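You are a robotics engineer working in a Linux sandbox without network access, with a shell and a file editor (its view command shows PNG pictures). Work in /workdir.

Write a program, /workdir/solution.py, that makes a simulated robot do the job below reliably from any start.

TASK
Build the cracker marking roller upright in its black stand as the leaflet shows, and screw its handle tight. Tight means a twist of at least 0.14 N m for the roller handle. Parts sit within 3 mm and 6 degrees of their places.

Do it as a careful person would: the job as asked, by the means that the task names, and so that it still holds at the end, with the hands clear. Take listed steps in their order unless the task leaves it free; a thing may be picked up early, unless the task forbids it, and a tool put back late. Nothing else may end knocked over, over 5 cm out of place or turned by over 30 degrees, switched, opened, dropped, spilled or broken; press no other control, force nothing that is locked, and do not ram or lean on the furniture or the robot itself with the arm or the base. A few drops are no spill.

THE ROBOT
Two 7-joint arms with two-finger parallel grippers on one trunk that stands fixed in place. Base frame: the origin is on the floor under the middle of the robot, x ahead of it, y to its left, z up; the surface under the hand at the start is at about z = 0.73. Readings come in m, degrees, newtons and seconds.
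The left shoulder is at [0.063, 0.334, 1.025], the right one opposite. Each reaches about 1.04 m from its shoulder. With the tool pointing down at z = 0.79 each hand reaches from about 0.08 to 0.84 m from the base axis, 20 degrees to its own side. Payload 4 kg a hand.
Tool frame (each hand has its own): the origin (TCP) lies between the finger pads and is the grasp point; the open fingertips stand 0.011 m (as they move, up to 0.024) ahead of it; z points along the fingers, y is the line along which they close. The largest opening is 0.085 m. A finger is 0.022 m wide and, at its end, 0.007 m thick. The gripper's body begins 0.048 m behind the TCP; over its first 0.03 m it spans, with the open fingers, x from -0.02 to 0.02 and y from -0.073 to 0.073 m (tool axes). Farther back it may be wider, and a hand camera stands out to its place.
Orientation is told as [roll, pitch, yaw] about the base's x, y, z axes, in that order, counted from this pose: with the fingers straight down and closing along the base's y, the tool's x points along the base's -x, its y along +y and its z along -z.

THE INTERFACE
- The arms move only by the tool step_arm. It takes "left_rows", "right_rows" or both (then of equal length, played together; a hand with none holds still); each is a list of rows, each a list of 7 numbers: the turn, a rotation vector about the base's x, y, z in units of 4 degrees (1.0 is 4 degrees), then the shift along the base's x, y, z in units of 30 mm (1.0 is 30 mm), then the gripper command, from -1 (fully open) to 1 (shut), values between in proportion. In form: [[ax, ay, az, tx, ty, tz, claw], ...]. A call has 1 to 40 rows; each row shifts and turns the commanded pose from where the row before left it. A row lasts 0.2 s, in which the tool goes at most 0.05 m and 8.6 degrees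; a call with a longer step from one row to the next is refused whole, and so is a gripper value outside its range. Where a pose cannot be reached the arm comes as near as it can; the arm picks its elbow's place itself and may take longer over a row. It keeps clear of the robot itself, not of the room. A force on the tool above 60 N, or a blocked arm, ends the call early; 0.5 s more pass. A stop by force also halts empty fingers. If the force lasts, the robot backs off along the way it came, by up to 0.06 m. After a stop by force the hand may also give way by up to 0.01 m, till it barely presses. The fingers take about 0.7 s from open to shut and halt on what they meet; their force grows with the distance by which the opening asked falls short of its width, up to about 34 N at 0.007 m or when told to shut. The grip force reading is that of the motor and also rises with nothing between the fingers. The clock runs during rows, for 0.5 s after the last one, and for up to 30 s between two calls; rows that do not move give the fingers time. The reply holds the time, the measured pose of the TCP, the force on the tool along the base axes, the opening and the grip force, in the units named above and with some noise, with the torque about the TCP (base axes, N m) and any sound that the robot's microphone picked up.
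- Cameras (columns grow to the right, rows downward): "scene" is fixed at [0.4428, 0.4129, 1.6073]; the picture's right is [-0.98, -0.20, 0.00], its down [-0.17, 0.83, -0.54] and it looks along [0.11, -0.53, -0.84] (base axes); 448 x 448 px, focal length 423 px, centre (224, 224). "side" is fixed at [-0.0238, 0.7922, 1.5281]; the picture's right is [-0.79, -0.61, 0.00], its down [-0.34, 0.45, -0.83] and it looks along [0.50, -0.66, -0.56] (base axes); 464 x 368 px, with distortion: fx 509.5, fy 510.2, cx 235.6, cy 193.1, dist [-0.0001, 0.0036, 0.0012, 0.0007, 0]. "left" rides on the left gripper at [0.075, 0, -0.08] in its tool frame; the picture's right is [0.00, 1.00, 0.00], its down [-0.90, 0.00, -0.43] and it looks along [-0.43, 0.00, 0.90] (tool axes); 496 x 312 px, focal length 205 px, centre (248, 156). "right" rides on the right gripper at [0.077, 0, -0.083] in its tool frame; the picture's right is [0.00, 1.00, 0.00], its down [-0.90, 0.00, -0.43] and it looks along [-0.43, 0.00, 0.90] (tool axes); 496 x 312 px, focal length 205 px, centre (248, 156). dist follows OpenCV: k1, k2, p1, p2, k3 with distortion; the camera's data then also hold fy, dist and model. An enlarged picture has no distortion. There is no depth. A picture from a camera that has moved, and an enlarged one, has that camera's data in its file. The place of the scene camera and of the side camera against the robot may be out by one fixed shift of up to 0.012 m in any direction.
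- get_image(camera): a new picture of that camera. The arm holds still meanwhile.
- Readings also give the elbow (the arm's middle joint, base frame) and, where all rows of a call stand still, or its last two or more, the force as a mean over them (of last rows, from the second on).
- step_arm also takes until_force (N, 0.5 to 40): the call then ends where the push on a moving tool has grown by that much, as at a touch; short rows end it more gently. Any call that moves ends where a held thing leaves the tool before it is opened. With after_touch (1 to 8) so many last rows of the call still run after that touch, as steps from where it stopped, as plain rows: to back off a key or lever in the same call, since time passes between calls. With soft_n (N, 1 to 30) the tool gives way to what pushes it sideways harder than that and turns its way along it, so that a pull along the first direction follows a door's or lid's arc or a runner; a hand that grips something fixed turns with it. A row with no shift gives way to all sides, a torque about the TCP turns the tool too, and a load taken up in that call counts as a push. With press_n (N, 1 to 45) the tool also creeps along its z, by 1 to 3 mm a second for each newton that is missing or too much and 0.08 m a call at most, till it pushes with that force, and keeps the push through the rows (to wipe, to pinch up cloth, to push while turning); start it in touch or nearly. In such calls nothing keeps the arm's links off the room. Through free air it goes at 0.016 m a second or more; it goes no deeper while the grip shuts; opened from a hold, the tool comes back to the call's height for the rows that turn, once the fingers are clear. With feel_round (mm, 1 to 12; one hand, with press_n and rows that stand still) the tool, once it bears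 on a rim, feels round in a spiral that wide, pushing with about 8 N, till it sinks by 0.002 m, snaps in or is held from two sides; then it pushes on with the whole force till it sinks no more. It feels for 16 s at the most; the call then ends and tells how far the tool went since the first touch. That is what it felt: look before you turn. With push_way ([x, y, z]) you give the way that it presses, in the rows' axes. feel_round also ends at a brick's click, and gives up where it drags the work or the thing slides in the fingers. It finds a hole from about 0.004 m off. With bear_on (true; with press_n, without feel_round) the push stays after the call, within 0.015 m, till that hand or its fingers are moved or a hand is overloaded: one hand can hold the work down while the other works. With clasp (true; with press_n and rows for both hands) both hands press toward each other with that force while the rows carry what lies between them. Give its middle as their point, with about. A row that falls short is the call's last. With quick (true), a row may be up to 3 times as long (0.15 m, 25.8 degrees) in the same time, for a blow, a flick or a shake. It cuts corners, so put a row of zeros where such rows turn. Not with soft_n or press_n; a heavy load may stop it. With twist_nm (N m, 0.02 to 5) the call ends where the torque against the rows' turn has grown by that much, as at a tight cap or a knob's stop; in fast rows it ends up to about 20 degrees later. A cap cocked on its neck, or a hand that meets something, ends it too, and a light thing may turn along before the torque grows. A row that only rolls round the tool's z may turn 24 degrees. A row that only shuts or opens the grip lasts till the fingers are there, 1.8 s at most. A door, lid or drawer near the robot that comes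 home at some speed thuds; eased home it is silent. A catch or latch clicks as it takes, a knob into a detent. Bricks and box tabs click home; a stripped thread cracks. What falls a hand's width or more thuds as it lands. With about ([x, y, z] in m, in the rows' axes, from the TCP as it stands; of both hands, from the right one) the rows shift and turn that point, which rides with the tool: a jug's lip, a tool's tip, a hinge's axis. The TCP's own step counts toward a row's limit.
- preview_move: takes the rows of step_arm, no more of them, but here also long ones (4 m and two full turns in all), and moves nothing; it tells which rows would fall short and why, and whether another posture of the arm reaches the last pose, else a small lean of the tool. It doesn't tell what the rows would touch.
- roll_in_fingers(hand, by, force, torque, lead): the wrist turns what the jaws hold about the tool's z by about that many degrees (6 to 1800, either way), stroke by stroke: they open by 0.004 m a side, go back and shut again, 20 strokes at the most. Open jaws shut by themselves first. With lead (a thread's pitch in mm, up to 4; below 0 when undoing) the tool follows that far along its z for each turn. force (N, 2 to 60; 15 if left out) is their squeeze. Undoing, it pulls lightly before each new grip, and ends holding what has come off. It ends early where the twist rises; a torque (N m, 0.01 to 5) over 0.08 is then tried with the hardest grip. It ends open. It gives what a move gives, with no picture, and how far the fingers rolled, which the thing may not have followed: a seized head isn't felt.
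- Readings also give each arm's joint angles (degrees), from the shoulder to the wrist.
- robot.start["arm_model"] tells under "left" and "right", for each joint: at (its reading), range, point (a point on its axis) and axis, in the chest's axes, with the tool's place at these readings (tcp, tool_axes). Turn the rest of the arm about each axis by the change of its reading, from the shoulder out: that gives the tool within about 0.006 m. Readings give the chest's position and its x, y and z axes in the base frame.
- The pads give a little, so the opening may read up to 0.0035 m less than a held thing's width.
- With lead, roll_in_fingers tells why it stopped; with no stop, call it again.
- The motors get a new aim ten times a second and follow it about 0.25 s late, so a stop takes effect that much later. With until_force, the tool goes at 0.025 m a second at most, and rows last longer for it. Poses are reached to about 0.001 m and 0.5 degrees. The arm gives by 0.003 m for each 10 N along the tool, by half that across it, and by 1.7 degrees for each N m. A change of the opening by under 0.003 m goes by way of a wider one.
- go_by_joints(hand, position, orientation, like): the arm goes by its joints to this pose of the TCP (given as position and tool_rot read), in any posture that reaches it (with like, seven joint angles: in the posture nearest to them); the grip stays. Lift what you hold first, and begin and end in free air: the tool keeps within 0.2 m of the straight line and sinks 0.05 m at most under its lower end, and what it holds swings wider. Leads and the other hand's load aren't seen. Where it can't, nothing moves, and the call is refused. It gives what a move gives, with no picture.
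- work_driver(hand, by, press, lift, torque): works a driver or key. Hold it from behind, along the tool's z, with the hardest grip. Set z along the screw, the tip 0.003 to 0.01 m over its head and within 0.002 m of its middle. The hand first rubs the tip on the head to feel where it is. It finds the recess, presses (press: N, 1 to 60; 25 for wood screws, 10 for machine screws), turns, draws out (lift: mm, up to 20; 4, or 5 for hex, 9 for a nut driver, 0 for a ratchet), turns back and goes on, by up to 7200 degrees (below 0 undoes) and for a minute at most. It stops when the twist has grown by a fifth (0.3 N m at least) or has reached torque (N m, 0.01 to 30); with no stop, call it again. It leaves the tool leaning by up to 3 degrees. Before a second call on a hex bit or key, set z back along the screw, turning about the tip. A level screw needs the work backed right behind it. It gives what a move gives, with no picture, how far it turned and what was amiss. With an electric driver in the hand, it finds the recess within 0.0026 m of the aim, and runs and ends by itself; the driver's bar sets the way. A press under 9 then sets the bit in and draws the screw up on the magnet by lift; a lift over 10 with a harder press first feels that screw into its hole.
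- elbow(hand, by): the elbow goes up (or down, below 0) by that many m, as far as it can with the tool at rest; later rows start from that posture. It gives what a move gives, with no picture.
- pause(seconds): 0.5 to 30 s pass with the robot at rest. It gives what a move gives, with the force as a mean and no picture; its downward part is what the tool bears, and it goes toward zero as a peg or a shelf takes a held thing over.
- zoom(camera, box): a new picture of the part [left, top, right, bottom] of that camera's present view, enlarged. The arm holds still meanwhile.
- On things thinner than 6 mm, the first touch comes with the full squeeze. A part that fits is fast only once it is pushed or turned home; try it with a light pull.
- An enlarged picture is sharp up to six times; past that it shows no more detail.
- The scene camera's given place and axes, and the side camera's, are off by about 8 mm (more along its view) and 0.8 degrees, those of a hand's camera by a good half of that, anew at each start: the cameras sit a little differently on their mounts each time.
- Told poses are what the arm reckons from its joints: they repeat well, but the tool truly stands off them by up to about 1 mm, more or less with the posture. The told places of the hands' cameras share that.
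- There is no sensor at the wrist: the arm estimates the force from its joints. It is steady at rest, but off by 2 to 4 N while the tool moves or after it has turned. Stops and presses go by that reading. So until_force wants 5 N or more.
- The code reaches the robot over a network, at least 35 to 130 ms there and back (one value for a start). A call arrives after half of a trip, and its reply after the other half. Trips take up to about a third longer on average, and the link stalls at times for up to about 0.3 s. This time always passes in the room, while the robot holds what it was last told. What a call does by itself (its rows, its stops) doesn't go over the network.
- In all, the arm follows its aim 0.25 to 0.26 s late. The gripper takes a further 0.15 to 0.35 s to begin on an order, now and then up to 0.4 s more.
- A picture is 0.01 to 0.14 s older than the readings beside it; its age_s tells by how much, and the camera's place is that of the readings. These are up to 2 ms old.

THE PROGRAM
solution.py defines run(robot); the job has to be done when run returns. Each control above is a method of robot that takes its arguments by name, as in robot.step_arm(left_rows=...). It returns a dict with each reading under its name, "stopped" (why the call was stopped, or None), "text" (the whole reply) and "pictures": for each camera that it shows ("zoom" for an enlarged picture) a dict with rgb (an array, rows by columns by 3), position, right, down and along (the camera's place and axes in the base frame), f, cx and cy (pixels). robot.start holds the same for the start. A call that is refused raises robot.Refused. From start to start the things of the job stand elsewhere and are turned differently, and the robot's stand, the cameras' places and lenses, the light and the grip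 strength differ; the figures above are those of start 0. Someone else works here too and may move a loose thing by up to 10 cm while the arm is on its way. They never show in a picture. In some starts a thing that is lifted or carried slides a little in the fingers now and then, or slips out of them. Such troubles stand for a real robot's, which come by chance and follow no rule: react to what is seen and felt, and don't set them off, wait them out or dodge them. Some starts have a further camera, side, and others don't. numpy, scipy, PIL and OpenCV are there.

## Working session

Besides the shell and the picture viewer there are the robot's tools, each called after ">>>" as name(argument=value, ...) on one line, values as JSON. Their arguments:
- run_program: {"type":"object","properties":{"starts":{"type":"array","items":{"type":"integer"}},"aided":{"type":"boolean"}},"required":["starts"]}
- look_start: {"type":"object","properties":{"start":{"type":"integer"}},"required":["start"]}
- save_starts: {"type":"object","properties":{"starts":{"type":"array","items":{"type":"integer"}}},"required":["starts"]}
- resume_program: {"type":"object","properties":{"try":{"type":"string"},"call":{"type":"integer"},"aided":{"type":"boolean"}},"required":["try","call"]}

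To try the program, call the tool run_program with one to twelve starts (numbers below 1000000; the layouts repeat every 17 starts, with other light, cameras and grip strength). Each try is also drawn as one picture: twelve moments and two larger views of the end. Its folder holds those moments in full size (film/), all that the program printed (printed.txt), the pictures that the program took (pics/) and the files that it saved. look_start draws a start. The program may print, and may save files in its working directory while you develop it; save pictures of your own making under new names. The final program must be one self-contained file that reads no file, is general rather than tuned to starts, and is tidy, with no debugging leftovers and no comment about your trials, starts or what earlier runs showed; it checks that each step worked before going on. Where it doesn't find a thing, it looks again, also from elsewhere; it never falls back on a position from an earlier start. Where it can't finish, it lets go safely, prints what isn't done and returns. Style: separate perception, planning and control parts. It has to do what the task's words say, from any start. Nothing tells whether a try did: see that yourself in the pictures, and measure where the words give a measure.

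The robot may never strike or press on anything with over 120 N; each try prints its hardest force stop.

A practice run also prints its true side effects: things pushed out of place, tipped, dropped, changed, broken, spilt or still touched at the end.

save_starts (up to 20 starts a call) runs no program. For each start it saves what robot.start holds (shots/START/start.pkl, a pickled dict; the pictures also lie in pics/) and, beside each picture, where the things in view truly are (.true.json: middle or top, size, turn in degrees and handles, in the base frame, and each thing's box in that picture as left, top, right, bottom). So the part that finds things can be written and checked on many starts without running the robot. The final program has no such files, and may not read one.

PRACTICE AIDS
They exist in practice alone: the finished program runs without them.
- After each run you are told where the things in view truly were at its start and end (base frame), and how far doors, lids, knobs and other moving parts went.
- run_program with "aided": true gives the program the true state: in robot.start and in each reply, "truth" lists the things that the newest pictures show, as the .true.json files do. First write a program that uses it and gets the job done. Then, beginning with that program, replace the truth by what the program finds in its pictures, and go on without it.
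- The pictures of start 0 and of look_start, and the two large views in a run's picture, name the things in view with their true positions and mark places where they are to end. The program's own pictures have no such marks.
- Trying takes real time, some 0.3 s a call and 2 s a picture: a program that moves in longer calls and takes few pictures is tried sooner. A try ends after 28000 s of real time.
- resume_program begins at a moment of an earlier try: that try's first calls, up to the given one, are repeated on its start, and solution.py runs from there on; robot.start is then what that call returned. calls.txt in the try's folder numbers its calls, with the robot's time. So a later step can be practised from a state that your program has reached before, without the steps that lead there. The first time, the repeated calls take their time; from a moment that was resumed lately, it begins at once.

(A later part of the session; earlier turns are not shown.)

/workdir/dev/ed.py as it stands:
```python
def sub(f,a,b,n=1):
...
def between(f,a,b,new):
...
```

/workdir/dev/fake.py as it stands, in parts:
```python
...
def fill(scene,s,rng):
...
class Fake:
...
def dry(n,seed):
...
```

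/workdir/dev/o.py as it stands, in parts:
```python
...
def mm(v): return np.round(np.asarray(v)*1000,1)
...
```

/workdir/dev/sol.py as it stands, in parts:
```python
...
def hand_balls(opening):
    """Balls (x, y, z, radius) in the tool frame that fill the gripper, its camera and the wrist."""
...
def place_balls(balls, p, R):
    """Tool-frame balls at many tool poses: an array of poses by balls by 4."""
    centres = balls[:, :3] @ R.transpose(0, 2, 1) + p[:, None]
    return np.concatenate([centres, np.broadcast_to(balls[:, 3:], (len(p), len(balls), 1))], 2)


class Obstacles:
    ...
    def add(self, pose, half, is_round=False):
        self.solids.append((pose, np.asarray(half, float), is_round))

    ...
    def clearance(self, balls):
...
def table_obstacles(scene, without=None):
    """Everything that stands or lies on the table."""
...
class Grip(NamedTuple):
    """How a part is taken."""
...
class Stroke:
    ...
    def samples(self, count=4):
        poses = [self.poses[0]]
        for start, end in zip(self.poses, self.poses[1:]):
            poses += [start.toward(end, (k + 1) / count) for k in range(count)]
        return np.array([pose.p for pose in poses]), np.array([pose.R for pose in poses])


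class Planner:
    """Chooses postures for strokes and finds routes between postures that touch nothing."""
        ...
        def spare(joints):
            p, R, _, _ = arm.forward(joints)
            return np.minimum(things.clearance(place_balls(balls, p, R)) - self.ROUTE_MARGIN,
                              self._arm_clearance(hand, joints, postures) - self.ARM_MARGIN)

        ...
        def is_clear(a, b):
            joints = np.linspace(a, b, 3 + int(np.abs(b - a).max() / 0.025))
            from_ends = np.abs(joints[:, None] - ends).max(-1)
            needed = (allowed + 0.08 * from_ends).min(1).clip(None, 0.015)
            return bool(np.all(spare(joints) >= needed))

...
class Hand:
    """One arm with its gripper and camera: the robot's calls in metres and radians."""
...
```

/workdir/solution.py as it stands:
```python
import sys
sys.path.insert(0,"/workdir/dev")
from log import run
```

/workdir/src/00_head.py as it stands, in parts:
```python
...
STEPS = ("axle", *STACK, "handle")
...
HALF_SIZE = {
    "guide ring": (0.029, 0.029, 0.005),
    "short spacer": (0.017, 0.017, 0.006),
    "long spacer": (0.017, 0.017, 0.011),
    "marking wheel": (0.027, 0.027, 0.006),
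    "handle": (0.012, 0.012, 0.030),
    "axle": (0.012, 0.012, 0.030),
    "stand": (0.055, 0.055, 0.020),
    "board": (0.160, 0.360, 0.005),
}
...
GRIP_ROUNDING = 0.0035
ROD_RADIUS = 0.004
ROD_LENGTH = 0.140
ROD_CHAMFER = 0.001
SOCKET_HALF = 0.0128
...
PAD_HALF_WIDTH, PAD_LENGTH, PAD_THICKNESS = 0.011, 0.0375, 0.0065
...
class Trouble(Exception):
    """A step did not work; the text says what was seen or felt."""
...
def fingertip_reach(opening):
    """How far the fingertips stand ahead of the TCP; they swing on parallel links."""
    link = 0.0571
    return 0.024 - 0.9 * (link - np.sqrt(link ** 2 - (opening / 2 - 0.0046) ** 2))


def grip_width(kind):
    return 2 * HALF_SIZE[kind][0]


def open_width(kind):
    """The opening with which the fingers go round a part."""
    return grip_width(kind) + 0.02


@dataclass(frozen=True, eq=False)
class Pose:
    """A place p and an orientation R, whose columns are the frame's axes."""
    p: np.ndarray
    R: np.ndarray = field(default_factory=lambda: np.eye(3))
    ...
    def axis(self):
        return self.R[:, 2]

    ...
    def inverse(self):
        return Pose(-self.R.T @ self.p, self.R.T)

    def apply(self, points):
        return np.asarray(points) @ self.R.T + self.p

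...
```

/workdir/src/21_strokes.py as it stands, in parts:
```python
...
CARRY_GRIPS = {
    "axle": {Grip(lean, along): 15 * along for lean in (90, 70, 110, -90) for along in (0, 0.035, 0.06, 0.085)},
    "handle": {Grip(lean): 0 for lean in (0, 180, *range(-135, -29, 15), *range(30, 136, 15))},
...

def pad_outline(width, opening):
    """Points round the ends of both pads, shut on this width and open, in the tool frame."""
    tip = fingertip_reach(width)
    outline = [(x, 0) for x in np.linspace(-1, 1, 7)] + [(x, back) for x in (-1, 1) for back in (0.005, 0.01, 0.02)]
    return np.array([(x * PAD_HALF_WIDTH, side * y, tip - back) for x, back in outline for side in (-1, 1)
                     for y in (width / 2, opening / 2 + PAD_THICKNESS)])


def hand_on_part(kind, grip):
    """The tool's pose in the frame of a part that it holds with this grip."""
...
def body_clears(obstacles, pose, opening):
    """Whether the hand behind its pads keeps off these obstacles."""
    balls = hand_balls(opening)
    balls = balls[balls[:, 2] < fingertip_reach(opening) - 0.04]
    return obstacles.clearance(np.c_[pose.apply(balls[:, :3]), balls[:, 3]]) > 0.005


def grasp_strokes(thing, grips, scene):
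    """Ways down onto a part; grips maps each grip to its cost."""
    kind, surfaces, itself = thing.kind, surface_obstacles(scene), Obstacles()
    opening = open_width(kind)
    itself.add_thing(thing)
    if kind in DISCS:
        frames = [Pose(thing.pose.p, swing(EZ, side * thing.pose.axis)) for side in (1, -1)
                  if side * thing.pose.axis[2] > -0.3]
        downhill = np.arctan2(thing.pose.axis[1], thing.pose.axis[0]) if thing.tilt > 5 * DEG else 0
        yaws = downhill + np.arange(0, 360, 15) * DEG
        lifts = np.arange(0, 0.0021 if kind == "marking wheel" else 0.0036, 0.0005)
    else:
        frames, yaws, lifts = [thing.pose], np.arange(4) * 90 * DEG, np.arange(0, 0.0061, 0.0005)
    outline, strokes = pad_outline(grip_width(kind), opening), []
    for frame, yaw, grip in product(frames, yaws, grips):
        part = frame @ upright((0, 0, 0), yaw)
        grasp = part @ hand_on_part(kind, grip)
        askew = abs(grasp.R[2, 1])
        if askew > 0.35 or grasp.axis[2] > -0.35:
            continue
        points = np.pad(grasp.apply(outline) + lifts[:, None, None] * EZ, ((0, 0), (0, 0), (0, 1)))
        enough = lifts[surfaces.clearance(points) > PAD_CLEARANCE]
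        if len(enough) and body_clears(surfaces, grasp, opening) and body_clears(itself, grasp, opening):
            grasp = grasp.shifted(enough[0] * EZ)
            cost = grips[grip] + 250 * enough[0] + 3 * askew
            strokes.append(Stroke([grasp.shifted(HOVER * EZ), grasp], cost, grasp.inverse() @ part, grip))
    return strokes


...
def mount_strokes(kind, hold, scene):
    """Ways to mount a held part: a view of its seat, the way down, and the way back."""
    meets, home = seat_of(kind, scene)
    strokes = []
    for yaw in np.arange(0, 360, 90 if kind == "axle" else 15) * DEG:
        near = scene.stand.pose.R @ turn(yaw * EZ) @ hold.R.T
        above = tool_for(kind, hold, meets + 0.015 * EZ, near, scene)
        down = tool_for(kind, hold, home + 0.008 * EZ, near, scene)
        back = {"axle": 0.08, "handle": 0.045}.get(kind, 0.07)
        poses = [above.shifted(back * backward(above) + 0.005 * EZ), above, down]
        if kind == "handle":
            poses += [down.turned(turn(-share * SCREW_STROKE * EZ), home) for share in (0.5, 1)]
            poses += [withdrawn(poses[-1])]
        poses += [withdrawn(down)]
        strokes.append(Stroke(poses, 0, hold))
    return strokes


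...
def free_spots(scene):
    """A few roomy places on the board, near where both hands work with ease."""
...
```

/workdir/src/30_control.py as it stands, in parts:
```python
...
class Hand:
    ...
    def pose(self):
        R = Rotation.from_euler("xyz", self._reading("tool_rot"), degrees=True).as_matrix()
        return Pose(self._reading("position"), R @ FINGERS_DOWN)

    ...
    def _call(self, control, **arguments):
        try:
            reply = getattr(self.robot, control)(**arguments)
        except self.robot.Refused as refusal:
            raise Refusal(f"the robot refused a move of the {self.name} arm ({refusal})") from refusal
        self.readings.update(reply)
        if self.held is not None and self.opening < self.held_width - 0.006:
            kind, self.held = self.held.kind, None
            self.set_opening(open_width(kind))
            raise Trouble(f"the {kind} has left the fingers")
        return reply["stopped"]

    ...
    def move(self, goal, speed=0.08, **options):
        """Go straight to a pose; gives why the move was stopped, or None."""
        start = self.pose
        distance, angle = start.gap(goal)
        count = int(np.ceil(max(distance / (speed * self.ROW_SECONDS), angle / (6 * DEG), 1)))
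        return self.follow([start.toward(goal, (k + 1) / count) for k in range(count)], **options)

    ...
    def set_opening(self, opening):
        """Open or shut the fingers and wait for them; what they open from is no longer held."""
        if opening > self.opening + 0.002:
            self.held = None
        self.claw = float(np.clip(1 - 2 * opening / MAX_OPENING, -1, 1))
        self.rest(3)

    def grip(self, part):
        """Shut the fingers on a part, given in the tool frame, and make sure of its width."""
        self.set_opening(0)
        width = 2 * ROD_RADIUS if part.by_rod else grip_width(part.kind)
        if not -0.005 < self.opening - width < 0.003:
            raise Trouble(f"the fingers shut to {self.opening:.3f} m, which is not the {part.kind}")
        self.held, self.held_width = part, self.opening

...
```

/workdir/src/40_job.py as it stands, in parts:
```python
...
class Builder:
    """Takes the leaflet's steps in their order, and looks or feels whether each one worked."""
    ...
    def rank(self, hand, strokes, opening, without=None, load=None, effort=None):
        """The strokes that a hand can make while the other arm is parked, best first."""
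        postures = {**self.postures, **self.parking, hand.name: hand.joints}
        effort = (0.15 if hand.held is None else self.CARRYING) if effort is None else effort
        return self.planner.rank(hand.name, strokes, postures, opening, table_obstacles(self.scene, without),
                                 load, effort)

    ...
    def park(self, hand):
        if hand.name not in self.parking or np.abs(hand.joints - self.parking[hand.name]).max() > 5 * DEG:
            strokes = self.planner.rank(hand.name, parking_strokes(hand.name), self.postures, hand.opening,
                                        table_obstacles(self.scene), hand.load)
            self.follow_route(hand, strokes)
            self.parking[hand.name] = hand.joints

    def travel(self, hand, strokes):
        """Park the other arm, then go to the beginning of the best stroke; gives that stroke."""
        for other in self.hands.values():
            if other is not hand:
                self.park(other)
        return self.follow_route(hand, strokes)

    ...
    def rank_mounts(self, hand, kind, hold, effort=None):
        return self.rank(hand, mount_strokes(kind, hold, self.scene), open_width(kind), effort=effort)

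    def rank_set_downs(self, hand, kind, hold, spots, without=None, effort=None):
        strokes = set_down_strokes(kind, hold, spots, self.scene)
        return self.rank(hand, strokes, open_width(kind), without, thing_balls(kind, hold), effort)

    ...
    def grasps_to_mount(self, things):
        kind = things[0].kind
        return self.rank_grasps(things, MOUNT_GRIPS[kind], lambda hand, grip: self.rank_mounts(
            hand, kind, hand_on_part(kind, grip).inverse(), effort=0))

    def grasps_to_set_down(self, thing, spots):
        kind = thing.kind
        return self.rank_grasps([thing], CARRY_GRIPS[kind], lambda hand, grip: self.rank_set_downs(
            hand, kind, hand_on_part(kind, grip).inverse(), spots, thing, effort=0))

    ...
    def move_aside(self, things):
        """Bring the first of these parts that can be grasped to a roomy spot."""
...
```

```bash
cd /workdir; cat src/40_job.py; cat dev/fake.py
```

```text
# ======================================================================================
# The job
# ======================================================================================

class Builder:
    """Takes the leaflet's steps in their order, and looks or feels whether each one worked."""

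    ATTEMPTS = 7
    CARRYING = 0.6    # the cost of a radian of the way with a part in the hand
    PADS_BOX, SURVEY_BOX = (0.26, 0.56, 0.74, 0.93), (1 / 6, 0, 5 / 6, 2 / 3)    # shares of the view
    SOFT_GRIP = grip_width("handle") - 0.0025
    TIGHT = 0.24    # N m as felt; well over the 0.14 asked for, since the reading wavers

    def __init__(self, robot):
        self.robot, self.scene = robot, Scene()
        self.planner = Planner(robot.start, self.scene)
        readings = dict(robot.start)
        self.hands = {name: Hand(robot, name, readings) for name in HANDS}
        self.parking = {}    # the posture in which each arm waits

    # ---- Getting about ----

    @property
    def postures(self):
        return {name: hand.joints for name, hand in self.hands.items()}

    @property
    def holder(self):
        return next((hand for hand in self.hands.values() if hand.held is not None), None)

    def rank(self, hand, strokes, opening, without=None, load=None, effort=None):
        """The strokes that a hand can make while the other arm is parked, best first."""
        postures = {**self.postures, **self.parking, hand.name: hand.joints}
        effort = (0.15 if hand.held is None else self.CARRYING) if effort is None else effort
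        return self.planner.rank(hand.name, strokes, postures, opening, table_obstacles(self.scene, without),
                                 load, effort)

    def follow_route(self, hand, strokes):
        """Go to the beginning of the best stroke to which there is a free route; gives that stroke."""
        arm = self.planner.arms[hand.name]
        for stroke in strokes[:6]:
            route = self.planner.route(hand.name, stroke.joints, self.postures, hand.opening, hand.load)
            if route is None:
                continue
            try:
                for posture in route:
                    for leg in self.planner.legs(hand.name, hand.joints, posture):
                        hand.go_by_joints(arm.pose(leg), leg)
            except Refusal:
                continue
            hand.reach(stroke.poses[0])
            return stroke
        raise Trouble(f"there is no free way for the {hand.name} arm")

    def park(self, hand):
        if hand.name not in self.parking or np.abs(hand.joints - self.parking[hand.name]).max() > 5 * DEG:
            strokes = self.planner.rank(hand.name, parking_strokes(hand.name), self.postures, hand.opening,
                                        table_obstacles(self.scene), hand.load)
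            self.follow_route(hand, strokes)
            self.parking[hand.name] = hand.joints

    def travel(self, hand, strokes):
        """Park the other arm, then go to the beginning of the best stroke; gives that stroke."""
        for other in self.hands.values():
            if other is not hand:
                self.park(other)
        return self.follow_route(hand, strokes)

    def go_and_view(self, hand, target, sight, yaws, leans, play):
        strokes = view_strokes(target, sight, hand.camera, yaws, leans, play)
        self.travel(hand, self.rank(hand, strokes, hand.opening, load=hand.load))

    # ---- Looking ----

    def board_from_afar(self):
        """Roughly where the board's middle is, by the fixed camera; else a place ahead of the robot."""
        height, width, _ = self.robot.start["pictures"]["scene"]["rgb"].shape
        raw = self.robot.zoom(camera="scene", box=[0, 0, width, height])["pictures"]["zoom"]
        board = find_board([Picture(raw, Camera(raw, Pose(np.zeros(3))), np.zeros(3))])
        return AHEAD if board is None else board.pose.p

    def look_over_board(self, middle):
        """Two pictures, turned against each other, from each hand over its half; also of its pads."""
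        views, pads = {name: [] for name in HANDS}, {name: [] for name in HANDS}
        for (name, hand), side in zip(self.hands.items(), (1, -1)):
            size = np.tile(hand.camera.size, 2)
            for shift, yaws in (((0.035, side * 0.2, 0), (180, 168, 192)),
                                ((0.01, side * 0.19, 0), 180 + side * np.array([90, -90, 65, -65]))):
                self.go_and_view(hand, middle + shift, (0, -0.1, 0.44), yaws, (25, 18), 0.03)
                if self.scene.board is None:
                    pads[name].append(hand.look(size * self.PADS_BOX, past_hand=False))
                views[name].append(hand.look(size * self.SURVEY_BOX))
        return views, pads

    def calibrate_cameras(self, views, pads):
        """Find the board, and with its help where the hands' cameras truly sit."""
        pictures = sum(views.values(), [])
        for name, hand in self.hands.items():
            if not calibrate(hand.camera, pads[name], hand.opening):
                raise Trouble(f"the {name} camera does not show its pads")
        for _ in range(2):
            board = find_board(pictures)
            if board is None:
                raise Trouble("the board is not to be seen")
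            for name, hand in self.hands.items():
                calibrate(hand.camera, pads[name], hand.opening, board, views[name])
        self.scene.board = find_board(pictures)

    def survey(self):
        """Find the stand and the loose parts; look again from elsewhere while some are missing."""
        wanted = STEPS[len(self.scene.mounted):]
        for again in range(3):
            first = self.scene.board is None
            middle = self.board_from_afar() if first else self.scene.board.pose.p
            stray = self.planner.random.uniform(-0.05, 0.05, 3) * (1, 1, 0.5) * (again > 0)
            views, pads = self.look_over_board(middle + stray)
            if first:
                self.calibrate_cameras(views, pads)
            read_survey(self.scene, sum(views.values(), []), wanted)
            if len(self.scene.loose) == len(wanted):
                break

    def update(self, thing, seen):
        self.scene.loose[self.scene.loose.index(thing)] = seen
        return seen

    def look_closely(self, hand, thing):
        """The loose part as the hand above it sees it."""
        picture = hand.look_at(thing.pose.p, 0.08 if thing.kind == "axle" else 0.055)
        seen = see_again(thing, picture, self.scene)
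        if seen is None:
            raise Trouble(f"the {thing.kind} is no longer where it was")
        if seen.kind == "handle" and (not seen.hole_known or abs(seen.pose.axis[2]) > 0.7):
            seen = with_hole_found(seen, picture)
        return self.update(thing, seen)

    def find_hole(self, handle):
        """Look at an end of the lying handle to tell which one has the hole."""
        bearing = np.degrees(np.arctan2(handle.pose.axis[1], handle.pose.axis[0]))
        yaws = bearing + np.array([0, 180, 25, -25, 205, 155])
        options = []
        for hand in self.hands.values():
            strokes = view_strokes(handle.pose.p, (0, 0, 0.21), hand.camera, yaws, (-20, -10, 65), 0.015)
            options += self.rank(hand, strokes, hand.opening)[:4]
        hand, strokes = self.best_hand(options, "see the handle's end")
        self.travel(hand, strokes)
        return self.look_closely(hand, handle)

    def look_into_hand(self, hand):
        part = hand.held
        places = hand.pose.apply(part.pose.apply(np.outer((0, 0.05 * (part.kind == "axle")), EZ)))
        seen = see_held(part, hand.look_at(places, np.hypot(*part.half[1:]) + 0.012, past_load=False))
        if seen is None:
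            raise Trouble(f"the {part.kind} is not to be seen between the fingers")
        hand.held = seen

    def look_at_seat(self, hand):
        """Look at the stand and the rod's tip; gives whether they are where they were."""
        scene = self.scene
        top = scene.on_rod(ROD_LENGTH) if scene.mounted else scene.stand.pose.p
        if see_seat(scene, hand.look_at([scene.stand.pose.p, top], (0.085, 0.015))):
            return True
        stand = find_stand(scene, [hand.look((0, 0, *hand.camera.size))])
        if stand is None:
            raise Trouble("the stand is no longer where it was")
        scene.place_stand(stand)
        return False

    def confirm(self, hand, kind, place):
        """Make sure by sight that the newest part is in its place, if need be from other sides."""
        for yaws in (None, (180, 150, 210, 120, 240), (90, 270, 60, 300, 135, 225)):
            if yaws is not None:
                self.go_and_view(hand, place, (0, 0, 0.26), yaws, (55, -5), 0.02)
            if is_in_place(kind, Pose(place, self.scene.axle.R), hand.look_at(place, 0.05)):
                return
        raise Trouble(f"the {kind} is not to be seen in its place")

    # ---- Choosing ----

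    def best_hand(self, options, purpose):
        """The hand with the best of these ranked strokes, and its own strokes."""
        if not options:
            raise Trouble(f"neither hand can {purpose}")
        options = sorted(options, key=lambda stroke: stroke.cost)
        return self.hands[options[0].hand], [stroke for stroke in options if stroke.hand == options[0].hand]

    def rank_mounts(self, hand, kind, hold, effort=None):
        return self.rank(hand, mount_strokes(kind, hold, self.scene), open_width(kind), effort=effort)

    def rank_set_downs(self, hand, kind, hold, spots, without=None, effort=None):
        strokes = set_down_strokes(kind, hold, spots, self.scene)
        return self.rank(hand, strokes, open_width(kind), without, thing_balls(kind, hold), effort)

    def rank_grasps(self, things, grips, onward):
        """Grasps of any of these parts after which the hand can go on, as {stroke: part}.

        onward(hand, grip) lists the strokes with which it can, and their cost is added in.
        """
        strokes, grasps = {thing: grasp_strokes(thing, grips, self.scene) for thing in things}, {}
        grips = {stroke.grip for thing in things for stroke in strokes[thing]}
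        for hand in self.hands.values():
            following = {grip: onward(hand, grip)[:60] for grip in grips}
            for thing in things:
                useful = [stroke for stroke in strokes[thing] if following[stroke.grip]]
                for stroke in self.rank(hand, useful, open_width(thing.kind), thing):
                    stroke.cost += min(then.cost + self.CARRYING * joint_way(stroke.joints, then.joints)
                                       for then in following[stroke.grip])
                    grasps[stroke] = thing
        return grasps

    def grasps_to_mount(self, things):
        kind = things[0].kind
        return self.rank_grasps(things, MOUNT_GRIPS[kind], lambda hand, grip: self.rank_mounts(
            hand, kind, hand_on_part(kind, grip).inverse(), effort=0))

    def grasps_to_set_down(self, thing, spots):
        kind = thing.kind
        return self.rank_grasps([thing], CARRY_GRIPS[kind], lambda hand, grip: self.rank_set_downs(
            hand, kind, hand_on_part(kind, grip).inverse(), spots, thing, effort=0))

    # ---- Handling ----

    def pick_up(self, grasps):
        """Lift a part by the best of these grasps; gives the hand, or None if it has to be planned anew."""
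        hand, strokes = self.best_hand(list(grasps), "grasp the part")
        kind = grasps[strokes[0]].kind
        hand.set_opening(open_width(kind))
        planned = self.travel(hand, strokes)
        before = grasps[planned]
        thing = self.look_closely(hand, before)
        stroke = min(grasp_strokes(thing, {planned.grip: 0}, self.scene), default=None,
                     key=lambda stroke: stroke.poses[0].gap(hand.pose)[1])
        if stroke is None or stroke.poses[0].gap(hand.pose)[1] > 20 * DEG or not is_free(stroke, thing, self.scene):
            return None
        hover, grasp = stroke.poses
        hand.reach(hover, within=0.001)
        try:
            if hand.feel(grasp) > 0.003:
                raise Trouble(f"the fingers met something on their way down to the {kind}")
            hand.grip(replace(thing, pose=stroke.hold.shifted(hand.pose.local(grasp.p) * (1, 0, 1))))
            self.scene.loose.remove(thing)
        except Trouble:
            hand.set_opening(open_width(kind))
            raise
        finally:
            hand.move(hover)
        if not hand.held.by_rod:
            self.look_into_hand(hand)
        return hand

    def set_down(self, hand, spots=None):
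        kind = hand.held.kind
        spots = spots or free_spots(self.scene)
        stroke = self.travel(hand, self.rank_set_downs(hand, kind, hand.held.pose, spots))
        hover, down = stroke.poses
        hand.feel(down.shifted(-0.004 * EZ))
        self.scene.loose.append(replace(hand.held, pose=self.scene.settled(kind, hand.pose @ hand.held.pose)))
        hand.set_opening(open_width(kind))
        hand.reach(hover)

    def move_aside(self, things):
        """Bring the first of these parts that can be grasped to a roomy spot."""
        for thing in things:
            spots = free_spots(self.scene)
            grasps = self.grasps_to_set_down(thing, spots)
            if grasps:
                hand = self.pick_up(grasps)
                if hand is not None:
                    self.set_down(hand, spots)
                return
        raise Trouble(f"neither hand can grasp the {things[0].kind}")

    def fetch(self, kind):
        """Take a part in such a way that it can be mounted, moving it or its neighbours first if need be."""
        for _ in range(6):
            things = [thing for thing in self.scene.loose if thing.kind == kind]
            if not things:
                raise Trouble(f"no {kind} is to be seen")
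            if kind == "handle" and not things[0].hole_known and abs(things[0].pose.axis[2]) < 0.7:
                things = [self.find_hole(things[0])]
            grasps = self.grasps_to_mount(things)
            if grasps:
                hand = self.pick_up(grasps)
                if hand is not None:
                    return hand
            else:
                self.move_aside(things + neighbours(things, self.scene))
        raise Trouble(f"the {kind} could not be taken so that it can be mounted")

    def lower_into_place(self, hand):
        """Lower the held part into the socket or down the rod; gives whether it went in."""
        kind, scene = hand.held.kind, self.scene
        meets, home = seat_of(kind, scene)

        def tool(place):
            return tool_for(kind, hand.held.pose, place, hand.pose.R, scene)

        hand.reach(tool(meets + 0.015 * EZ))
        self.look_into_hand(hand)
        hand.reach(tool(meets + 0.015 * EZ))
        above = tool(meets + 0.005 * EZ)
        hand.reach(above, 0.03, within=0.0004)
        beyond = -0.001 if kind in DISCS else 0.002
        try:
            if hand.feel(tool(home - beyond * EZ)) - beyond < (0.004 if kind == "handle" else 0.007):
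                return True
        except Trouble:
            if hand.held is not None:
                raise
            return True
        hand.reach(above.shifted(0.012 * EZ), 0.04)
        return False

    def offer(self, hand):
        """Bring the held part down to its seat; if it does not go in, look anew from another side."""
        kind, tried = hand.held.kind, []
        for _ in range(3):
            strokes = self.rank_mounts(hand, kind, hand.held.pose)
            strokes.sort(key=lambda stroke: stroke.cost + sum(stroke.poses[0].gap(pose)[1] < 25 * DEG for pose in tried))
            tried.append(self.travel(hand, strokes).poses[0])
            if self.look_at_seat(hand) and self.lower_into_place(hand):
                return
        raise Trouble(f"the {kind} did not go in as it was held")

    def felt_twist(self, hand):
        """The twist that the gripped handle bears: how much torque goes when the fingers open."""
        gripped = hand.torque_at_rest()
        hand.set_opening(open_width("handle"))
        return gripped - hand.torque_at_rest()

    def screw_tight(self, hand):
        """Turn the handle, which rests on the thread, in quarter turns until it is tight; gives the twist."""
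        middle = self.scene.on_rod(ROD_LENGTH)
        start, turned, step = hand.pose.shifted(0.001 * EZ), 0, 30 * DEG
        hand.held = None

        def tool(angle):
            sunk = THREAD_PITCH * min(turned / (2 * np.pi), HANDLE_TURNS)
            return start.turned(turn(-angle * EZ), middle).shifted(-sunk * EZ)

        while turned < (HANDLE_TURNS + 3) * 2 * np.pi:
            hand.set_opening(self.SOFT_GRIP)
            slack, angle = hand.opening, 0
            if slack < self.SOFT_GRIP + 0.001:
                raise Trouble("the handle is not between the fingers")
            while angle < SCREW_STROKE - 3 * DEG:
                stopped = hand.move(tool(min(angle + step, SCREW_STROKE)), twist_nm=0.2)
                now = -turn_between(tool(angle).R, hand.pose.R)[2]
                angle, turned = angle + now, turned + max(now, 1 * DEG)
                if stopped or hand.opening > slack + 0.0007:
                    twist = self.felt_twist(hand)
                    if twist > self.TIGHT:
                        return twist
                    hand.set_opening(self.SOFT_GRIP)
            hand.set_opening(open_width("handle"))
            hand.follow([tool(back) for back in np.linspace(angle, 0, 16)[1:]])
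        raise Trouble("the handle turns without getting tight")

    def mount(self, kind):
        hand = self.fetch(kind)
        self.offer(hand)
        _, place = seat_of(kind, self.scene)
        self.scene.mounted.append(kind)
        try:
            try:
                if kind == "handle":
                    print(f"The handle bears a twist of {self.screw_tight(hand):.2f} N m.")
                    place = place - HANDLE_TURNS * THREAD_PITCH * EZ
            finally:
                hand.set_opening(open_width(kind))
                hand.move(withdrawn(hand.pose))
            self.confirm(hand, kind, place)
        except Trouble:
            self.scene.mounted.pop()
            raise

    def build(self):
        """Mount the parts in their order; after a trouble, look over everything and try again."""
        attempts, is_current = 0, False
        while len(self.scene.mounted) < len(STEPS):
            kind = STEPS[len(self.scene.mounted)]
            try:
                if self.holder is not None:
                    self.set_down(self.holder)
                if not is_current:
                    self.survey()
                self.mount(kind)
                attempts, is_current = 0, True
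                print(f"Step {len(self.scene.mounted)}: the {kind} is in place.")
            except Trouble as trouble:
                attempts, is_current = attempts + 1, False
                print(f"With the {kind}: {trouble}.")
                if attempts == self.ATTEMPTS:
                    return

    def finish(self):
        """Put down whatever is held and take both hands clear."""
        for hand in sorted(self.hands.values(), key=lambda hand: hand.held is None):
            try:
                if hand.held is not None:
                    self.set_down(hand)
                self.park(hand)
            except Trouble as trouble:
                print(f"While clearing the {hand.name} hand: {trouble}.")


def run(robot):
    builder = Builder(robot)
    builder.build()
    builder.finish()
    missing = STEPS[len(builder.scene.mounted):]
    print(f"Not done; still to be mounted: {', '.join(missing)}." if missing else "The roller is built.")
"""planning-only dry run on the true layouts: python3 dev/fake.py seed layouts..."""
exec(open('/workdir/dev/o.py').read())
NAME={'roller stand':'stand','roller axle':'axle','roller handle':'handle','grey prep board':'board'}
def truth(s):
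    out={}
    for n in (s,s+17,s+34):
      for f in glob.glob('/workdir/shots/%d/pics/*.true.json'%n):
        for t in json.load(open(f))['things']:
            if 'size' in t and (n==s or t['name']=='leaflet'): out[(t['name'],tuple(t['centre']))]=dict(t,kind=NAME.get(t['name'],t['name']))
    return list(out.values())
def fill(scene,s,rng):
    T=truth(s); g=lambda k:[t for t in T if t['kind']==k]
    scene.board=Thing('board',upright(g('board')[0]['centre']))
    t=g('stand')[0]; scene.place_stand(upright(t['centre'],t['yaw']*DEG))
    if g('leaflet'):
        t=g('leaflet')[0]; scene.leaflet=upright([*t['centre'][:2],TABLE_Z],(t['yaw']+90)*DEG).nudged([-0.0965,0,0,0,0,0])
    else: scene.leaflet=upright([scene.board.pose.p[0]+0.26,scene.board.pose.p[1],TABLE_Z],0)
    for t in T:
        k=t['kind']; p=np.array(t['centre'])
        if k=='axle': pose=Pose(p+(0,0.07,0),turn(90*DEG*EX))
        elif k=='handle': pose=upright(p,t['yaw']*DEG) if t['tilt']<45 else Pose(p,turn(-10*DEG*EZ)@turn(90*DEG*EY))
        elif k in DISCS:
            l=scene.board.pose.local(p)[:2]; a=np.argmax(np.abs(l)-scene.board.half[:2]); d=np.eye(3)[a]*np.sign(l[a])
            pose=Pose(p,turn(np.cross(EZ,d)*t['tilt']*DEG))
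        else: continue
        scene.loose.append(Thing(k,scene.settled(k,pose),True))
    if rng is not None:
        for t in scene.loose:
            if rng.random()<0.4:
                for _ in range(50):
                    a=rng.uniform(0,7); p=t.pose.p+rng.uniform(0.03,0.1)*np.array([np.cos(a),np.sin(a),0])
                    R=np.eye(3) if t.kind in DISCS else turn(rng.normal()*0.3*EZ)@t.pose.R
                    q=scene.settled(t.kind,Pose(p,R)); z=scene.surface_z(q.apply(hull_points(t.kind)))
                    if np.ptp(z)==0 and p[0]>scene.board.pose.p[0]-0.17 and table_obstacles(scene,t).clearance(thing_balls(t.kind,q))>0.002: t.pose=q; break
class Fake:
    class Refused(Exception): pass
    def __init__(s,n):
        s.start=pickle.load(open('/workdir/shots/%d/start.pkl'%n,'rb')); s.arms={h:ArmModel(s.start,h) for h in HANDS}
        s.J={h:np.radians(s.start[h+'_joint angles']) for h in HANDS}; s.w={h:0.085 for h in HANDS}; s.legs=0
    def reply(s):
        r={'stopped':None}
        for h in HANDS:
            p=s.arms[h].pose(s.J[h]); r.update({h+'_position':p.p,h+'_tool_rot':Rotation.from_matrix(p.R@FINGERS_DOWN).as_euler('xyz',degrees=True),h+'_joint angles':np.degrees(s.J[h]),h+'_width':s.w[h]})
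        return r
    def go_by_joints(s,hand,like,**k):
        s.J[hand]=np.radians(like); s.legs+=1; return s.reply()
    def step_arm(s,**k):
        for h in HANDS:
            if h+'_rows' in k:
                p=s.arms[h].pose(s.J[h])
                for r in k[h+'_rows']:
                    p=Pose(p.p+0.03*np.array(r[3:6]),turn(4*DEG*np.array(r[:3]))@p.R); s.J[h]=s.arms[h].solve(p.p[None],p.R[None],s.J[h][None],4)[0][0]
                    if r[6]<1: s.w[h]=(1-r[6])/2*0.085
        return s.reply()
def dry(n,seed):
    rob=Fake(n); b=Builder(rob); out=[]; fill(b.scene,n,np.random.default_rng(seed*100+n) if seed else None)
    n0=len(b.scene.loose)
    b.survey=lambda:None; b.look_closely=lambda h,t:t; b.look_into_hand=lambda h:None; b.look_at_seat=lambda h:True; b.confirm=lambda *a:None; b.screw_tight=lambda h:0.3
    for h in b.hands.values():
        def grip(part,h=h):
            rob.w[h.name]=0.008 if part.by_rod else grip_width(part.kind); Hand.grip(h,part)
        h.grip=grip
    fr=b.follow_route
    def follow(hand,strokes):
        l=rob.legs; s=fr(hand,strokes)
        if s.grip: out.append('%s%d%s'%(hand.name[0],s.grip.lean,'+%d'%(s.grip.along*1000) if s.grip.along else ''))
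        elif s.hold: out[-1]+=':%d'%(rob.legs-l)
        return s
    b.follow_route=follow
    sd=b.set_down
    def setd(hand,spots=None):
        k=hand.held.kind; sd(hand,spots); out[-1]+='(SET %s)'%k[:7]
    b.set_down=setd
    sol.print=lambda s:out.append('!!'+s) if not s.startswith(('Step','The handle')) else None
    t=time.time(); b.ATTEMPTS=2; b.build(); b.finish()
    print(n,seed,n0,'OK' if len(b.scene.mounted)==11 else 'FAIL',' '.join(out),'%.0fs'%(time.time()-t),flush=True)
    return b
if __name__=='__main__':
    for n in sys.argv[2:]: dry(int(n),int(sys.argv[1]))
```

```bash
cd /workdir; cat /tmp/d2.py; cat dev/ed.py dev/mk.sh; grep -n "open_width\|grip_width" src/*.py
```

```text
import sys; sys.path.insert(0,'/workdir/dev')
from fake import *
b=Builder(Fake(10)); fill(b.scene,10,None); sc=b.scene
for h in b.hands.values(): b.park(h)
ax=[t for t in sc.loose if t.kind=='axle'][0]
print(ax.pose.p,sc.stand.pose.p,np.degrees(np.arctan2(*sc.stand.pose.R[1::-1,0])),[(t.kind,t.pose.p.round(3).tolist()) for t in neighbours([ax],sc)])
for s in grasp_strokes(ax,CARRY_GRIPS['axle'],sc):
    balls=place_balls(hand_balls(open_width('axle')),*s.samples())
    print(tuple(s.grip),s.poses[1].p.round(3),mm(table_obstacles(sc,ax).clearance(balls).min()),mm(table_obstacles(sc,ax).clearance(place_balls(hand_balls(0.02),*s.samples())).min()),end=' | ')
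print()
b=Builder(Fake(7)); fill(b.scene,7,None); sc=b.scene; sc.mounted=list(STEPS[:-1]); sc.loose=[t for t in sc.loose if t.kind=='handle']
for h in b.hands.values(): b.park(h)
print(sc.loose[0].pose.p,sc.stand.pose.p,sc.leaflet.p,free_spots(sc))
for h in b.hands.values():
  for g in MOUNT_GRIPS['handle']:
    hold=hand_on_part('handle',g).inverse(); S=mount_strokes('handle',hold,sc)
    print(h.name,g,len(b.rank_mounts(h,'handle',hold,0)),[int(1000*table_obstacles(sc).clearance(place_balls(hand_balls(0.044),*s.samples())).min()) for s in S][::2])
def sub(f,a,b,n=1):
    f='/workdir/'+(f if '/' in f else 'src/'+f); s=open(f).read(); assert s.count(a)>=1,(f,a); open(f,'w').write(s.replace(a,b) if n==0 else s.replace(a,b,n))
def between(f,a,b,new):
    f='/workdir/'+(f if '/' in f else 'src/'+f); s=open(f).read(); i=s.index(a); j=s.index(b,i) if b else len(s); open(f,'w').write(s[:i]+new+s[j:])
#!/bin/bash
cd /workdir; cat src/*.py > dev/sol.py
if [ "$1" = final ]; then cp dev/sol.py solution.py; else
printf 'import sys\nsys.path.insert(0,"/workdir/dev")\nfrom log import run\n' > solution.py; fi
python3 -c "import sys; sys.path.insert(0,'dev'); import sol" && python3 -m pyflakes dev/sol.py 2>/dev/null; true
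src/00_head.py:113:def grip_width(kind):
src/00_head.py:117:def open_width(kind):
src/00_head.py:119:    return grip_width(kind) + 0.02
src/12_close.py:26:    return part.pose.turned(turn(angle * EY), (fingertip_reach(grip_width(part.kind)) - 0.008) * EZ)
src/21_strokes.py:28:    R, tip = hand_rotation(0, lean), fingertip_reach(grip_width(kind))
src/21_strokes.py:52:    opening = open_width(kind)
src/21_strokes.py:62:    outline, strokes = pad_outline(grip_width(kind), opening), []
src/21_strokes.py:80:    balls = place_balls(hand_balls(open_width(thing.kind)), *stroke.samples())
src/21_strokes.py:158:        if down.axis[2] > -0.3 or not body_clears(surfaces, down, open_width(kind)):
src/30_control.py:46:            self.set_opening(open_width(kind))
src/30_control.py:105:        width = 2 * ROD_RADIUS if part.by_rod else grip_width(part.kind)
src/40_job.py:11:    SOFT_GRIP = grip_width("handle") - 0.0025
src/40_job.py:188:        return self.rank(hand, mount_strokes(kind, hold, self.scene), open_width(kind), effort=effort)
src/40_job.py:192:        return self.rank(hand, strokes, open_width(kind), without, thing_balls(kind, hold), effort)
src/40_job.py:205:                for stroke in self.rank(hand, useful, open_width(thing.kind), thing):
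src/40_job.py:227:        hand.set_opening(open_width(kind))
src/40_job.py:243:            hand.set_opening(open_width(kind))
src/40_job.py:258:        hand.set_opening(open_width(kind))
src/40_job.py:328:        hand.set_opening(open_width("handle"))
src/40_job.py:355:            hand.set_opening(open_width("handle"))
src/40_job.py:370:                hand.set_opening(open_width(kind))
```

```bash
cd /workdir; cat > /tmp/e1.py <<'EOF'
exec(open('/workdir/dev/ed.py').read())
sub('00_head.py','''    "axle": (0.012, 0.012, 0.030),
''','''    "axle": (0.012, 0.012, 0.030),
    "rod": (0.004, 0.004, 0.070),
''')
sub('00_head.py','''ROD_RADIUS = 0.004
ROD_LENGTH = 0.140
''','''ROD_RADIUS, ROD_LENGTH = HALF_SIZE["rod"][0], 2 * HALF_SIZE["rod"][2]
''')
sub('00_head.py','''    return grip_width(kind) + 0.02
''','''    return grip_width(kind) + (0.014 if kind == "rod" else 0.02)


def gripped(kind, hold):
    """What is between the pads when a part has this pose in the tool frame: the part, or its rod."""
    return "rod" if kind == "axle" and hold.inverse().p[2] > HALF_SIZE[kind][2] + PAD_HALF_WIDTH else kind
''')
between('00_head.py','''
    @property
    def by_rod''','''

@dataclass
class Scene''','')
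sub('21_strokes.py','for along in (0, 0.035, 0.06, 0.085)','for along in (0, 0.035, 0.06, 0.085, 0.11)')
sub('21_strokes.py','fingertip_reach(grip_width(kind))\n    if kind not in','fingertip_reach(grip_width("rod" if grip.along else kind))\n    if kind not in')
sub('21_strokes.py','''def pad_outline(width, opening):
    """Points round the ends of both pads, shut on this width and open, in the tool frame."""
''','''def pad_outline(kind):
    """Points round the ends of both pads, shut on such a part and open, in the tool frame."""
    width, opening = grip_width(kind), open_width(kind)
''')
sub('21_strokes.py','''    opening = open_width(kind)
    itself''','''    itself''')
sub('21_strokes.py','''    outline, strokes = pad_outline(grip_width(kind), opening), []
    for frame, yaw, grip in product(frames, yaws, grips):
''','''    strokes = []
    for grip, frame, yaw in product(grips, frames, yaws):
''')
sub('21_strokes.py','''        points = np.pad(grasp.apply(outline) + lifts''','''        between = gripped(kind, grasp.inverse() @ part)
        opening = open_width(between)
        points = np.pad(grasp.apply(pad_outline(between)) + lifts''')
sub('21_strokes.py','hand_balls(open_width(thing.kind))','hand_balls(open_width(gripped(thing.kind, stroke.hold)))')
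sub('21_strokes.py','body_clears(surfaces, down, open_width(kind))','body_clears(surfaces, down, open_width(gripped(kind, hold)))')
sub('30_control.py','''        width = 2 * ROD_RADIUS if part.by_rod else grip_width(part.kind)
        if not -0.005 < self.opening - width < 0.003:''','''        if not -0.005 < self.opening - grip_width(gripped(part.kind, part.pose)) < 0.003:''')
sub('30_control.py','''            kind, self.held = self.held.kind, None
            self.set_opening(open_width(kind))
            raise Trouble(f"the {kind} has left the fingers")''','''            part, self.held = self.held, None
            self.open_for(part.kind, part.pose)
            raise Trouble(f"the {part.kind} has left the fingers")''')
sub('30_control.py','''    def grip(self, part):''','''    def open_for(self, kind, hold):
        """Open as far as it takes to go round a part that has this pose in the tool frame."""
        self.set_opening(open_width(gripped(kind, hold)))

    def grip(self, part):''')
sub('40_job.py','return self.rank(hand, strokes, open_width(kind), without,','return self.rank(hand, strokes, open_width(gripped(kind, hold)), without,')
sub('40_job.py','''            for thing in things:
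                useful = [stroke for stroke in strokes[thing] if following[stroke.grip]]
                for stroke in self.rank(hand, useful, open_width(thing.kind), thing):''','''            for thing, between in product(things, (things[0].kind, "rod")):
                useful = [stroke for stroke in strokes[thing]
                          if following[stroke.grip] and gripped(thing.kind, stroke.hold) == between]
                for stroke in self.rank(hand, useful, open_width(between), thing):''')
sub('40_job.py','''        hand.set_opening(open_width(kind))
        planned = self.travel(hand, strokes)
''','''        hand.open_for(kind, strokes[0].hold)
        planned = self.travel(hand, strokes)
        hand.open_for(kind, planned.hold)
''')
sub('40_job.py','''        except Trouble:
            hand.set_opening(open_width(kind))
            raise
        finally:
            hand.move(hover)
        if not hand.held.by_rod:''','''        except Trouble:
            hand.open_for(kind, stroke.hold)
            raise
        finally:
            hand.move(hover)
        if gripped(kind, stroke.hold) != "rod":''')
sub('40_job.py','''hand.held.pose)))
        hand.set_opening(open_width(kind))''','''hand.held.pose)))
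        hand.open_for(kind, hand.held.pose)''')
sub('dev/fake.py','0.008 if part.by_rod else grip_width(part.kind)','grip_width(gripped(part.kind,part.pose))')
EOF
python3 /tmp/e1.py; sed -n 112,128p src/00_head.py; dev/mk.sh; export OMP_NUM_THREADS=1; (python3 dev/fake.py 0 10 &) ; cat > /tmp/d3.py <<'EOF'
import sys; sys.path.insert(0,'/workdir/dev')
from fake import *
rob=Fake(7); b=Builder(rob); fill(b.scene,7,None); sc=b.scene; sc.mounted=list(STEPS[:-1]); sc.loose=[t for t in sc.loose if t.kind=='handle']
for h in b.hands.values(): b.park(h)
print(sc.loose[0].pose.p,sc.loose[0].pose.axis,sc.stand.pose.p,sc.leaflet.p,free_spots(sc))
th=sc.loose[0]; spots=free_spots(sc)
G=b.grasps_to_set_down(th,spots)
seen=set()
for s in sorted(G,key=lambda s:s.cost):
    if (s.hand,s.grip) in seen: continue
    seen.add((s.hand,s.grip))
    hold=hand_on_part('handle',s.grip).inverse()
    R=b.rank_set_downs(b.hands[s.hand],'handle',hold,spots,th,0)
    print(s.hand,tuple(s.grip),round(s.cost,2),[(round(r.cost,1),(r.poses[1]@hold).axis.round(1).tolist()) for r in R[:1]])
EOF
python3 /tmp/d3.py; sleep 30
```

```text
def grip_width(kind):
    return 2 * HALF_SIZE[kind][0]


def open_width(kind):
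    """The opening with which the fingers go round a part."""
    return grip_width(kind) + (0.014 if kind == "rod" else 0.02)


def gripped(kind, hold):
    """What is between the pads when a part has this pose in the tool frame: the part, or its rod."""
    return "rod" if kind == "axle" and hold.inverse().p[2] > HALF_SIZE[kind][2] + PAD_HALF_WIDTH else kind


@dataclass(frozen=True, eq=False)
class Pose:
[0.764 0.097 0.742] [ 0.9848 -0.1736  0.    ] [ 0.682 -0.301  0.76 ] [0.7927 0.0747 0.73  ] [array([ 0.491, -0.005,  0.747]), array([0.551, 0.035, 0.747]), array([ 0.551, -0.045,  0.747])]
left (105, 0.0) 4.28 [(np.float64(3.1), [-0.8, -0.6, 0.0])]
left (-105, 0.0) 5.09 [(np.float64(3.0), [-0.8, 0.6, 0.0])]
right (-120, 0.0) 5.27 [(np.float64(3.0), [-0.9, 0.3, 0.0])]
left (120, 0.0) 5.28 [(np.float64(3.2), [-0.8, -0.6, 0.0])]
right (120, 0.0) 5.35 [(np.float64(3.2), [-0.8, 0.6, 0.0])]
left (-120, 0.0) 5.59 [(np.float64(3.0), [-0.9, -0.3, 0.0])]
right (135, 0.0) 5.94 [(np.float64(3.3), [-0.8, 0.6, 0.0])]
left (135, 0.0) 6.44 [(np.float64(3.2), [-0.8, -0.6, 0.0])]
```

```bash
cd /workdir; export OMP_NUM_THREADS=1; (python3 dev/fake.py 0 10 &) ; cat > /tmp/d3.py <<'EOF'
import sys; sys.path.insert(0,'/workdir/dev')
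from fake import *
rob=Fake(7); b=Builder(rob); fill(b.scene,7,None); sc=b.scene; sc.mounted=list(STEPS[:-1]); sc.loose=[t for t in sc.loose if t.kind=='handle']
b.look_closely=lambda h,t:t; b.look_into_hand=lambda h:None
for h in b.hands.values():
    b.park(h)
    def grip(part,h=h):
        rob.w[h.name]=grip_width(part.kind); Hand.grip(h,part)
    h.grip=grip
for k in range(4):
    th=sc.loose[0]; print(th.pose.p,th.pose.axis.round(2),len(b.grasps_to_mount([th])), len(grasp_strokes(th,MOUNT_GRIPS['handle'],sc)))
    b.move_aside([th])
for h in b.hands.values():
  for g in MOUNT_GRIPS['handle']:
    hold=hand_on_part('handle',g).inverse(); S=mount_strokes('handle',hold,sc)
    print(h.name,g,len(b.rank_mounts(h,'handle',hold,0)),[int(1000*table_obstacles(sc).clearance(place_balls(hand_balls(0.044),*s.samples())).min()) for s in S][::2])
EOF
python3 /tmp/d3.py; sleep 10
```

```text
10 0 11 OK l90+110:2(SET axle) l70:4 l56:1 l30:1 l42:1 l30:1 l42:1 l50:2 l10:2 l42:1 !!With the guide ring: there is no free way for the left arm. l50:2 l0:2 49s
[0.764 0.097 0.742] [ 0.98 -0.17  0.  ] 0 0
[ 0.491 -0.005  0.752] [-0.77 -0.64  0.  ] 0 0
[ 0.551 -0.085  0.77 ] [-0.  0.  1.] 50 12
[0.491 0.015 0.77 ] [0. 0. 1.] 51 12
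left Grip(lean=0, along=0.0) 0 [38, 38, 38, 38, 38, 38, 38, 38, 38, 38, 38, 38]
left Grip(lean=15, along=0.0) 0 [37, 37, 37, 37, 37, 37, 37, 37, 37, 37, 37, 37]
left Grip(lean=30, along=0.0) 0 [33, 33, 33, 33, 33, 33, 33, 33, 33, 33, 33, 33]
right Grip(lean=0, along=0.0) 64 [38, 38, 38, 38, 38, 38, 38, 38, 38, 38, 38, 38]
right Grip(lean=15, along=0.0) 22 [37, 37, 37, 37, 37, 37, 37, 37, 37, 37, 37, 37]
right Grip(lean=30, along=0.0) 7 [33, 33, 33, 33, 33, 33, 33, 33, 33, 33, 33, 33]
```

```bash
cd /workdir; export OMP_NUM_THREADS=1; (python3 dev/fake.py 0 7 &) ; cat > /tmp/d4.py <<'EOF'
import sys; sys.path.insert(0,'/workdir/dev')
from fake import *
fr=Builder.follow_route
def follow(self,hand,strokes):
    try: return fr(self,hand,strokes)
    except Trouble:
        print('FAIL',len(strokes),np.degrees(hand.joints).round(),hand.pose.p,[np.degrees(s.joints).round() for s in strokes[:6]])
        h=hand.held
        print(h.pose.p,hand_on_part(h.kind,Grip(50)).inverse().p, len(self.rank_mounts(hand,h.kind,hand_on_part(h.kind,Grip(50)).inverse())),len(self.rank_mounts(hand,h.kind,h.pose)))
        print([int(1e4*table_obstacles(self.scene).clearance(place_balls(hand_balls(open_width(h.kind)),*s.samples())).min()) for s in mount_strokes(h.kind,h.pose,self.scene)])
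        raise
Builder.follow_route=follow
dry(10,0)
EOF
python3 /tmp/d4.py
```

```text
FAIL 25 [ -2.  53. -44.  64.  -8.  79.  99.] [ 0.5027 -0.0109  0.9794] [array([  83.,   62.,    7.,   68.,   67.,   34., -104.]), array([  79.,   63.,   -3.,   71.,   89.,   42., -121.]), array([  71.,   58.,   -6.,   79.,   99.,   26., -116.]), array([  64.,   67.,  -35.,   67.,  100.,   57., -108.]), array([  62.,   61.,  -24.,   78.,  106.,   37., -111.]), array([  55.,   65.,  -38.,   78.,  112.,   46., -107.])]Traceback (most recent call last):
  File "/tmp/d4.py", line 5, in follow
    try: return fr(self,hand,strokes)
                ~~^^^^^^^^^^^^^^^^^^^
  File "/workdir/dev/sol.py", line 1755, in follow_route
    raise Trouble(f"there is no free way for the {hand.name} arm")
sol.Trouble: there is no free way for the left arm

During handling of the above exception, another exception occurred:

Traceback (most recent call last):
  File "/tmp/d4.py", line 13, in <module>
    dry(10,0)
    ~~~^^^^^^
  File "/workdir/dev/fake.py", line 75, in dry
    t=time.time(); b.ATTEMPTS=2; b.build(); b.finish()
                                 ~~~~~~~^^
  File "/workdir/dev/sol.py", line 2091, in build
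    self.mount(kind)
    ~~~~~~~~~~^^^^^^
  File "/workdir/dev/sol.py", line 2064, in mount
    hand = self.fetch(kind)
  File "/workdir/dev/sol.py", line 1987, in fetch
    hand = self.pick_up(grasps)
  File "/workdir/dev/sol.py", line 1931, in pick_up
    planned = self.travel(hand, strokes)
  File "/workdir/dev/sol.py", line 1769, in travel
    return self.follow_route(hand, strokes)
           ~~~~~~~~~~~~~~~~~^^^^^^^^^^^^^^^
  File "/workdir/dev/fake.py", line 65, in follow
    l=rob.legs; s=fr(hand,strokes)
                  ~~^^^^^^^^^^^^^^
  File "/tmp/d4.py", line 9, in follow
    print(h.pose.p,hand_on_part(h.kind,Grip(50)).inverse().p, len(self.rank_mounts(hand,h.kind,hand_on_part(h.kind,Grip(50)).inverse())),len(self.rank_mounts(hand,h.kind,h.pose)))
          ^^^^^^
AttributeError: 'NoneType' object has no attribute 'pose'
```

```bash
cd /workdir; export OMP_NUM_THREADS=1; (python3 dev/fake.py 0 7 &) ; cat > /tmp/d4.py <<'EOF'
import sys; sys.path.insert(0,'/workdir/dev')
from fake import *
se=Planner._search
def search(self,arm,start,goal,raised,spare,is_clear):
    r=se(self,arm,start,goal,raised,spare,is_clear)
    if r is None:
        print('FAIL',np.degrees(goal).round(),arm.pose(goal).p.round(3),arm.pose(raised[1]).p.round(3),is_clear(start,raised[0]),is_clear(raised[0],raised[1]),is_clear(raised[1],goal))
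        print(mm(spare(np.linspace(goal,raised[1],10))),mm(spare(np.linspace(start,raised[0],6))),mm(spare(np.linspace(raised[0],raised[1],10))))
    else: print('search ok',len(r))
    return r
Planner._search=search
dry(10,0)
EOF
python3 /tmp/d4.py
```

```text
search ok 3
search ok 3
search ok 2
FAIL [  83.   62.    7.   68.   67.   34. -104.] [ 0.377 -0.391  0.822] [ 0.377 -0.391  1.03 ] True False False
[   2.2  -14.9  -36.4  -57.3  -76.6  -93.3 -106.1 -113.  -112.5 -117.4] [42.4 48.7 54.6 61.  68.  75.6] [  75.6   28.5    0.2    9.5   47.5   59.    10.1  -36.3  -91.3 -117.4]
FAIL [  79.   63.   -3.   71.   89.   42. -121.] [ 0.376 -0.39   0.821] [ 0.376 -0.39   1.03 ] True False False
[  13.4   -9.6  -31.6  -52.4  -71.4  -87.7 -100.1 -106.9 -106.9 -111.9] [42.4 48.7 54.6 61.  68.  75.6] [  75.6   28.5   -2.6   -8.2   29.8   59.3   16.3  -25.9  -84.7 -111.9]
FAIL [  71.   58.   -6.   79.   99.   26. -116.] [ 0.378 -0.389  0.822] [ 0.378 -0.389  1.03 ] True False False
[   2.8  -16.6  -40.4  -62.4  -82.2  -98.8 -110.7 -116.  -113.7 -116.6] [42.4 48.7 54.6 61.  68.  75.6] [  75.6   30.3   -5.3    4.8   39.5   69.3   27.3  -30.6  -87.1 -116.6]
FAIL [  64.   67.  -35.   67.  100.   57. -108.] [ 0.377 -0.391  0.822] [ 0.377 -0.391  1.03 ] True False False
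[   2.2  -15.6  -37.1  -58.2  -77.5  -94.2 -106.7 -113.3 -112.6 -117.4] [42.4 48.7 54.6 61.  68.  75.6] [  75.6   38.2    9.1    7.6   31.6   63.    14.1  -32.5  -87.1 -117.4]
FAIL [  62.   61.  -24.   78.  106.   37. -111.] [ 0.378 -0.389  0.822] [ 0.378 -0.389  1.03 ] True False False
[   2.8  -15.9  -38.4  -59.9  -79.5  -96.2 -108.5 -114.6 -113.2 -116.6] [42.4 48.7 54.6 61.  68.  75.6] [  75.6   34.1   -1.8    4.1   30.6   67.5   33.5  -25.7  -84.5 -116.6]
FAIL [  55.   65.  -38.   78.  112.   46. -107.] [ 0.378 -0.389  0.822] [ 0.378 -0.389  1.03 ] True False False
[   2.8  -15.5  -37.3  -58.5  -78.   -94.8 -107.5 -114.1 -113.  -116.6] [42.4 48.7 54.6 61.  68.  75.6] [  75.6   37.5    3.9    4.5   21.8   63.8   39.   -21.3  -82.1 -116.6]
search ok 3
search ok 2
10 0 11 OK l90+110:2(SET axle) l70:4 l56:1 l30:1 l42:1 l30:1 l42:1 l50:2 l10:2 l42:1 !!With the guide ring: there is no free way for the left arm. l50:2 l0:2 77s
```

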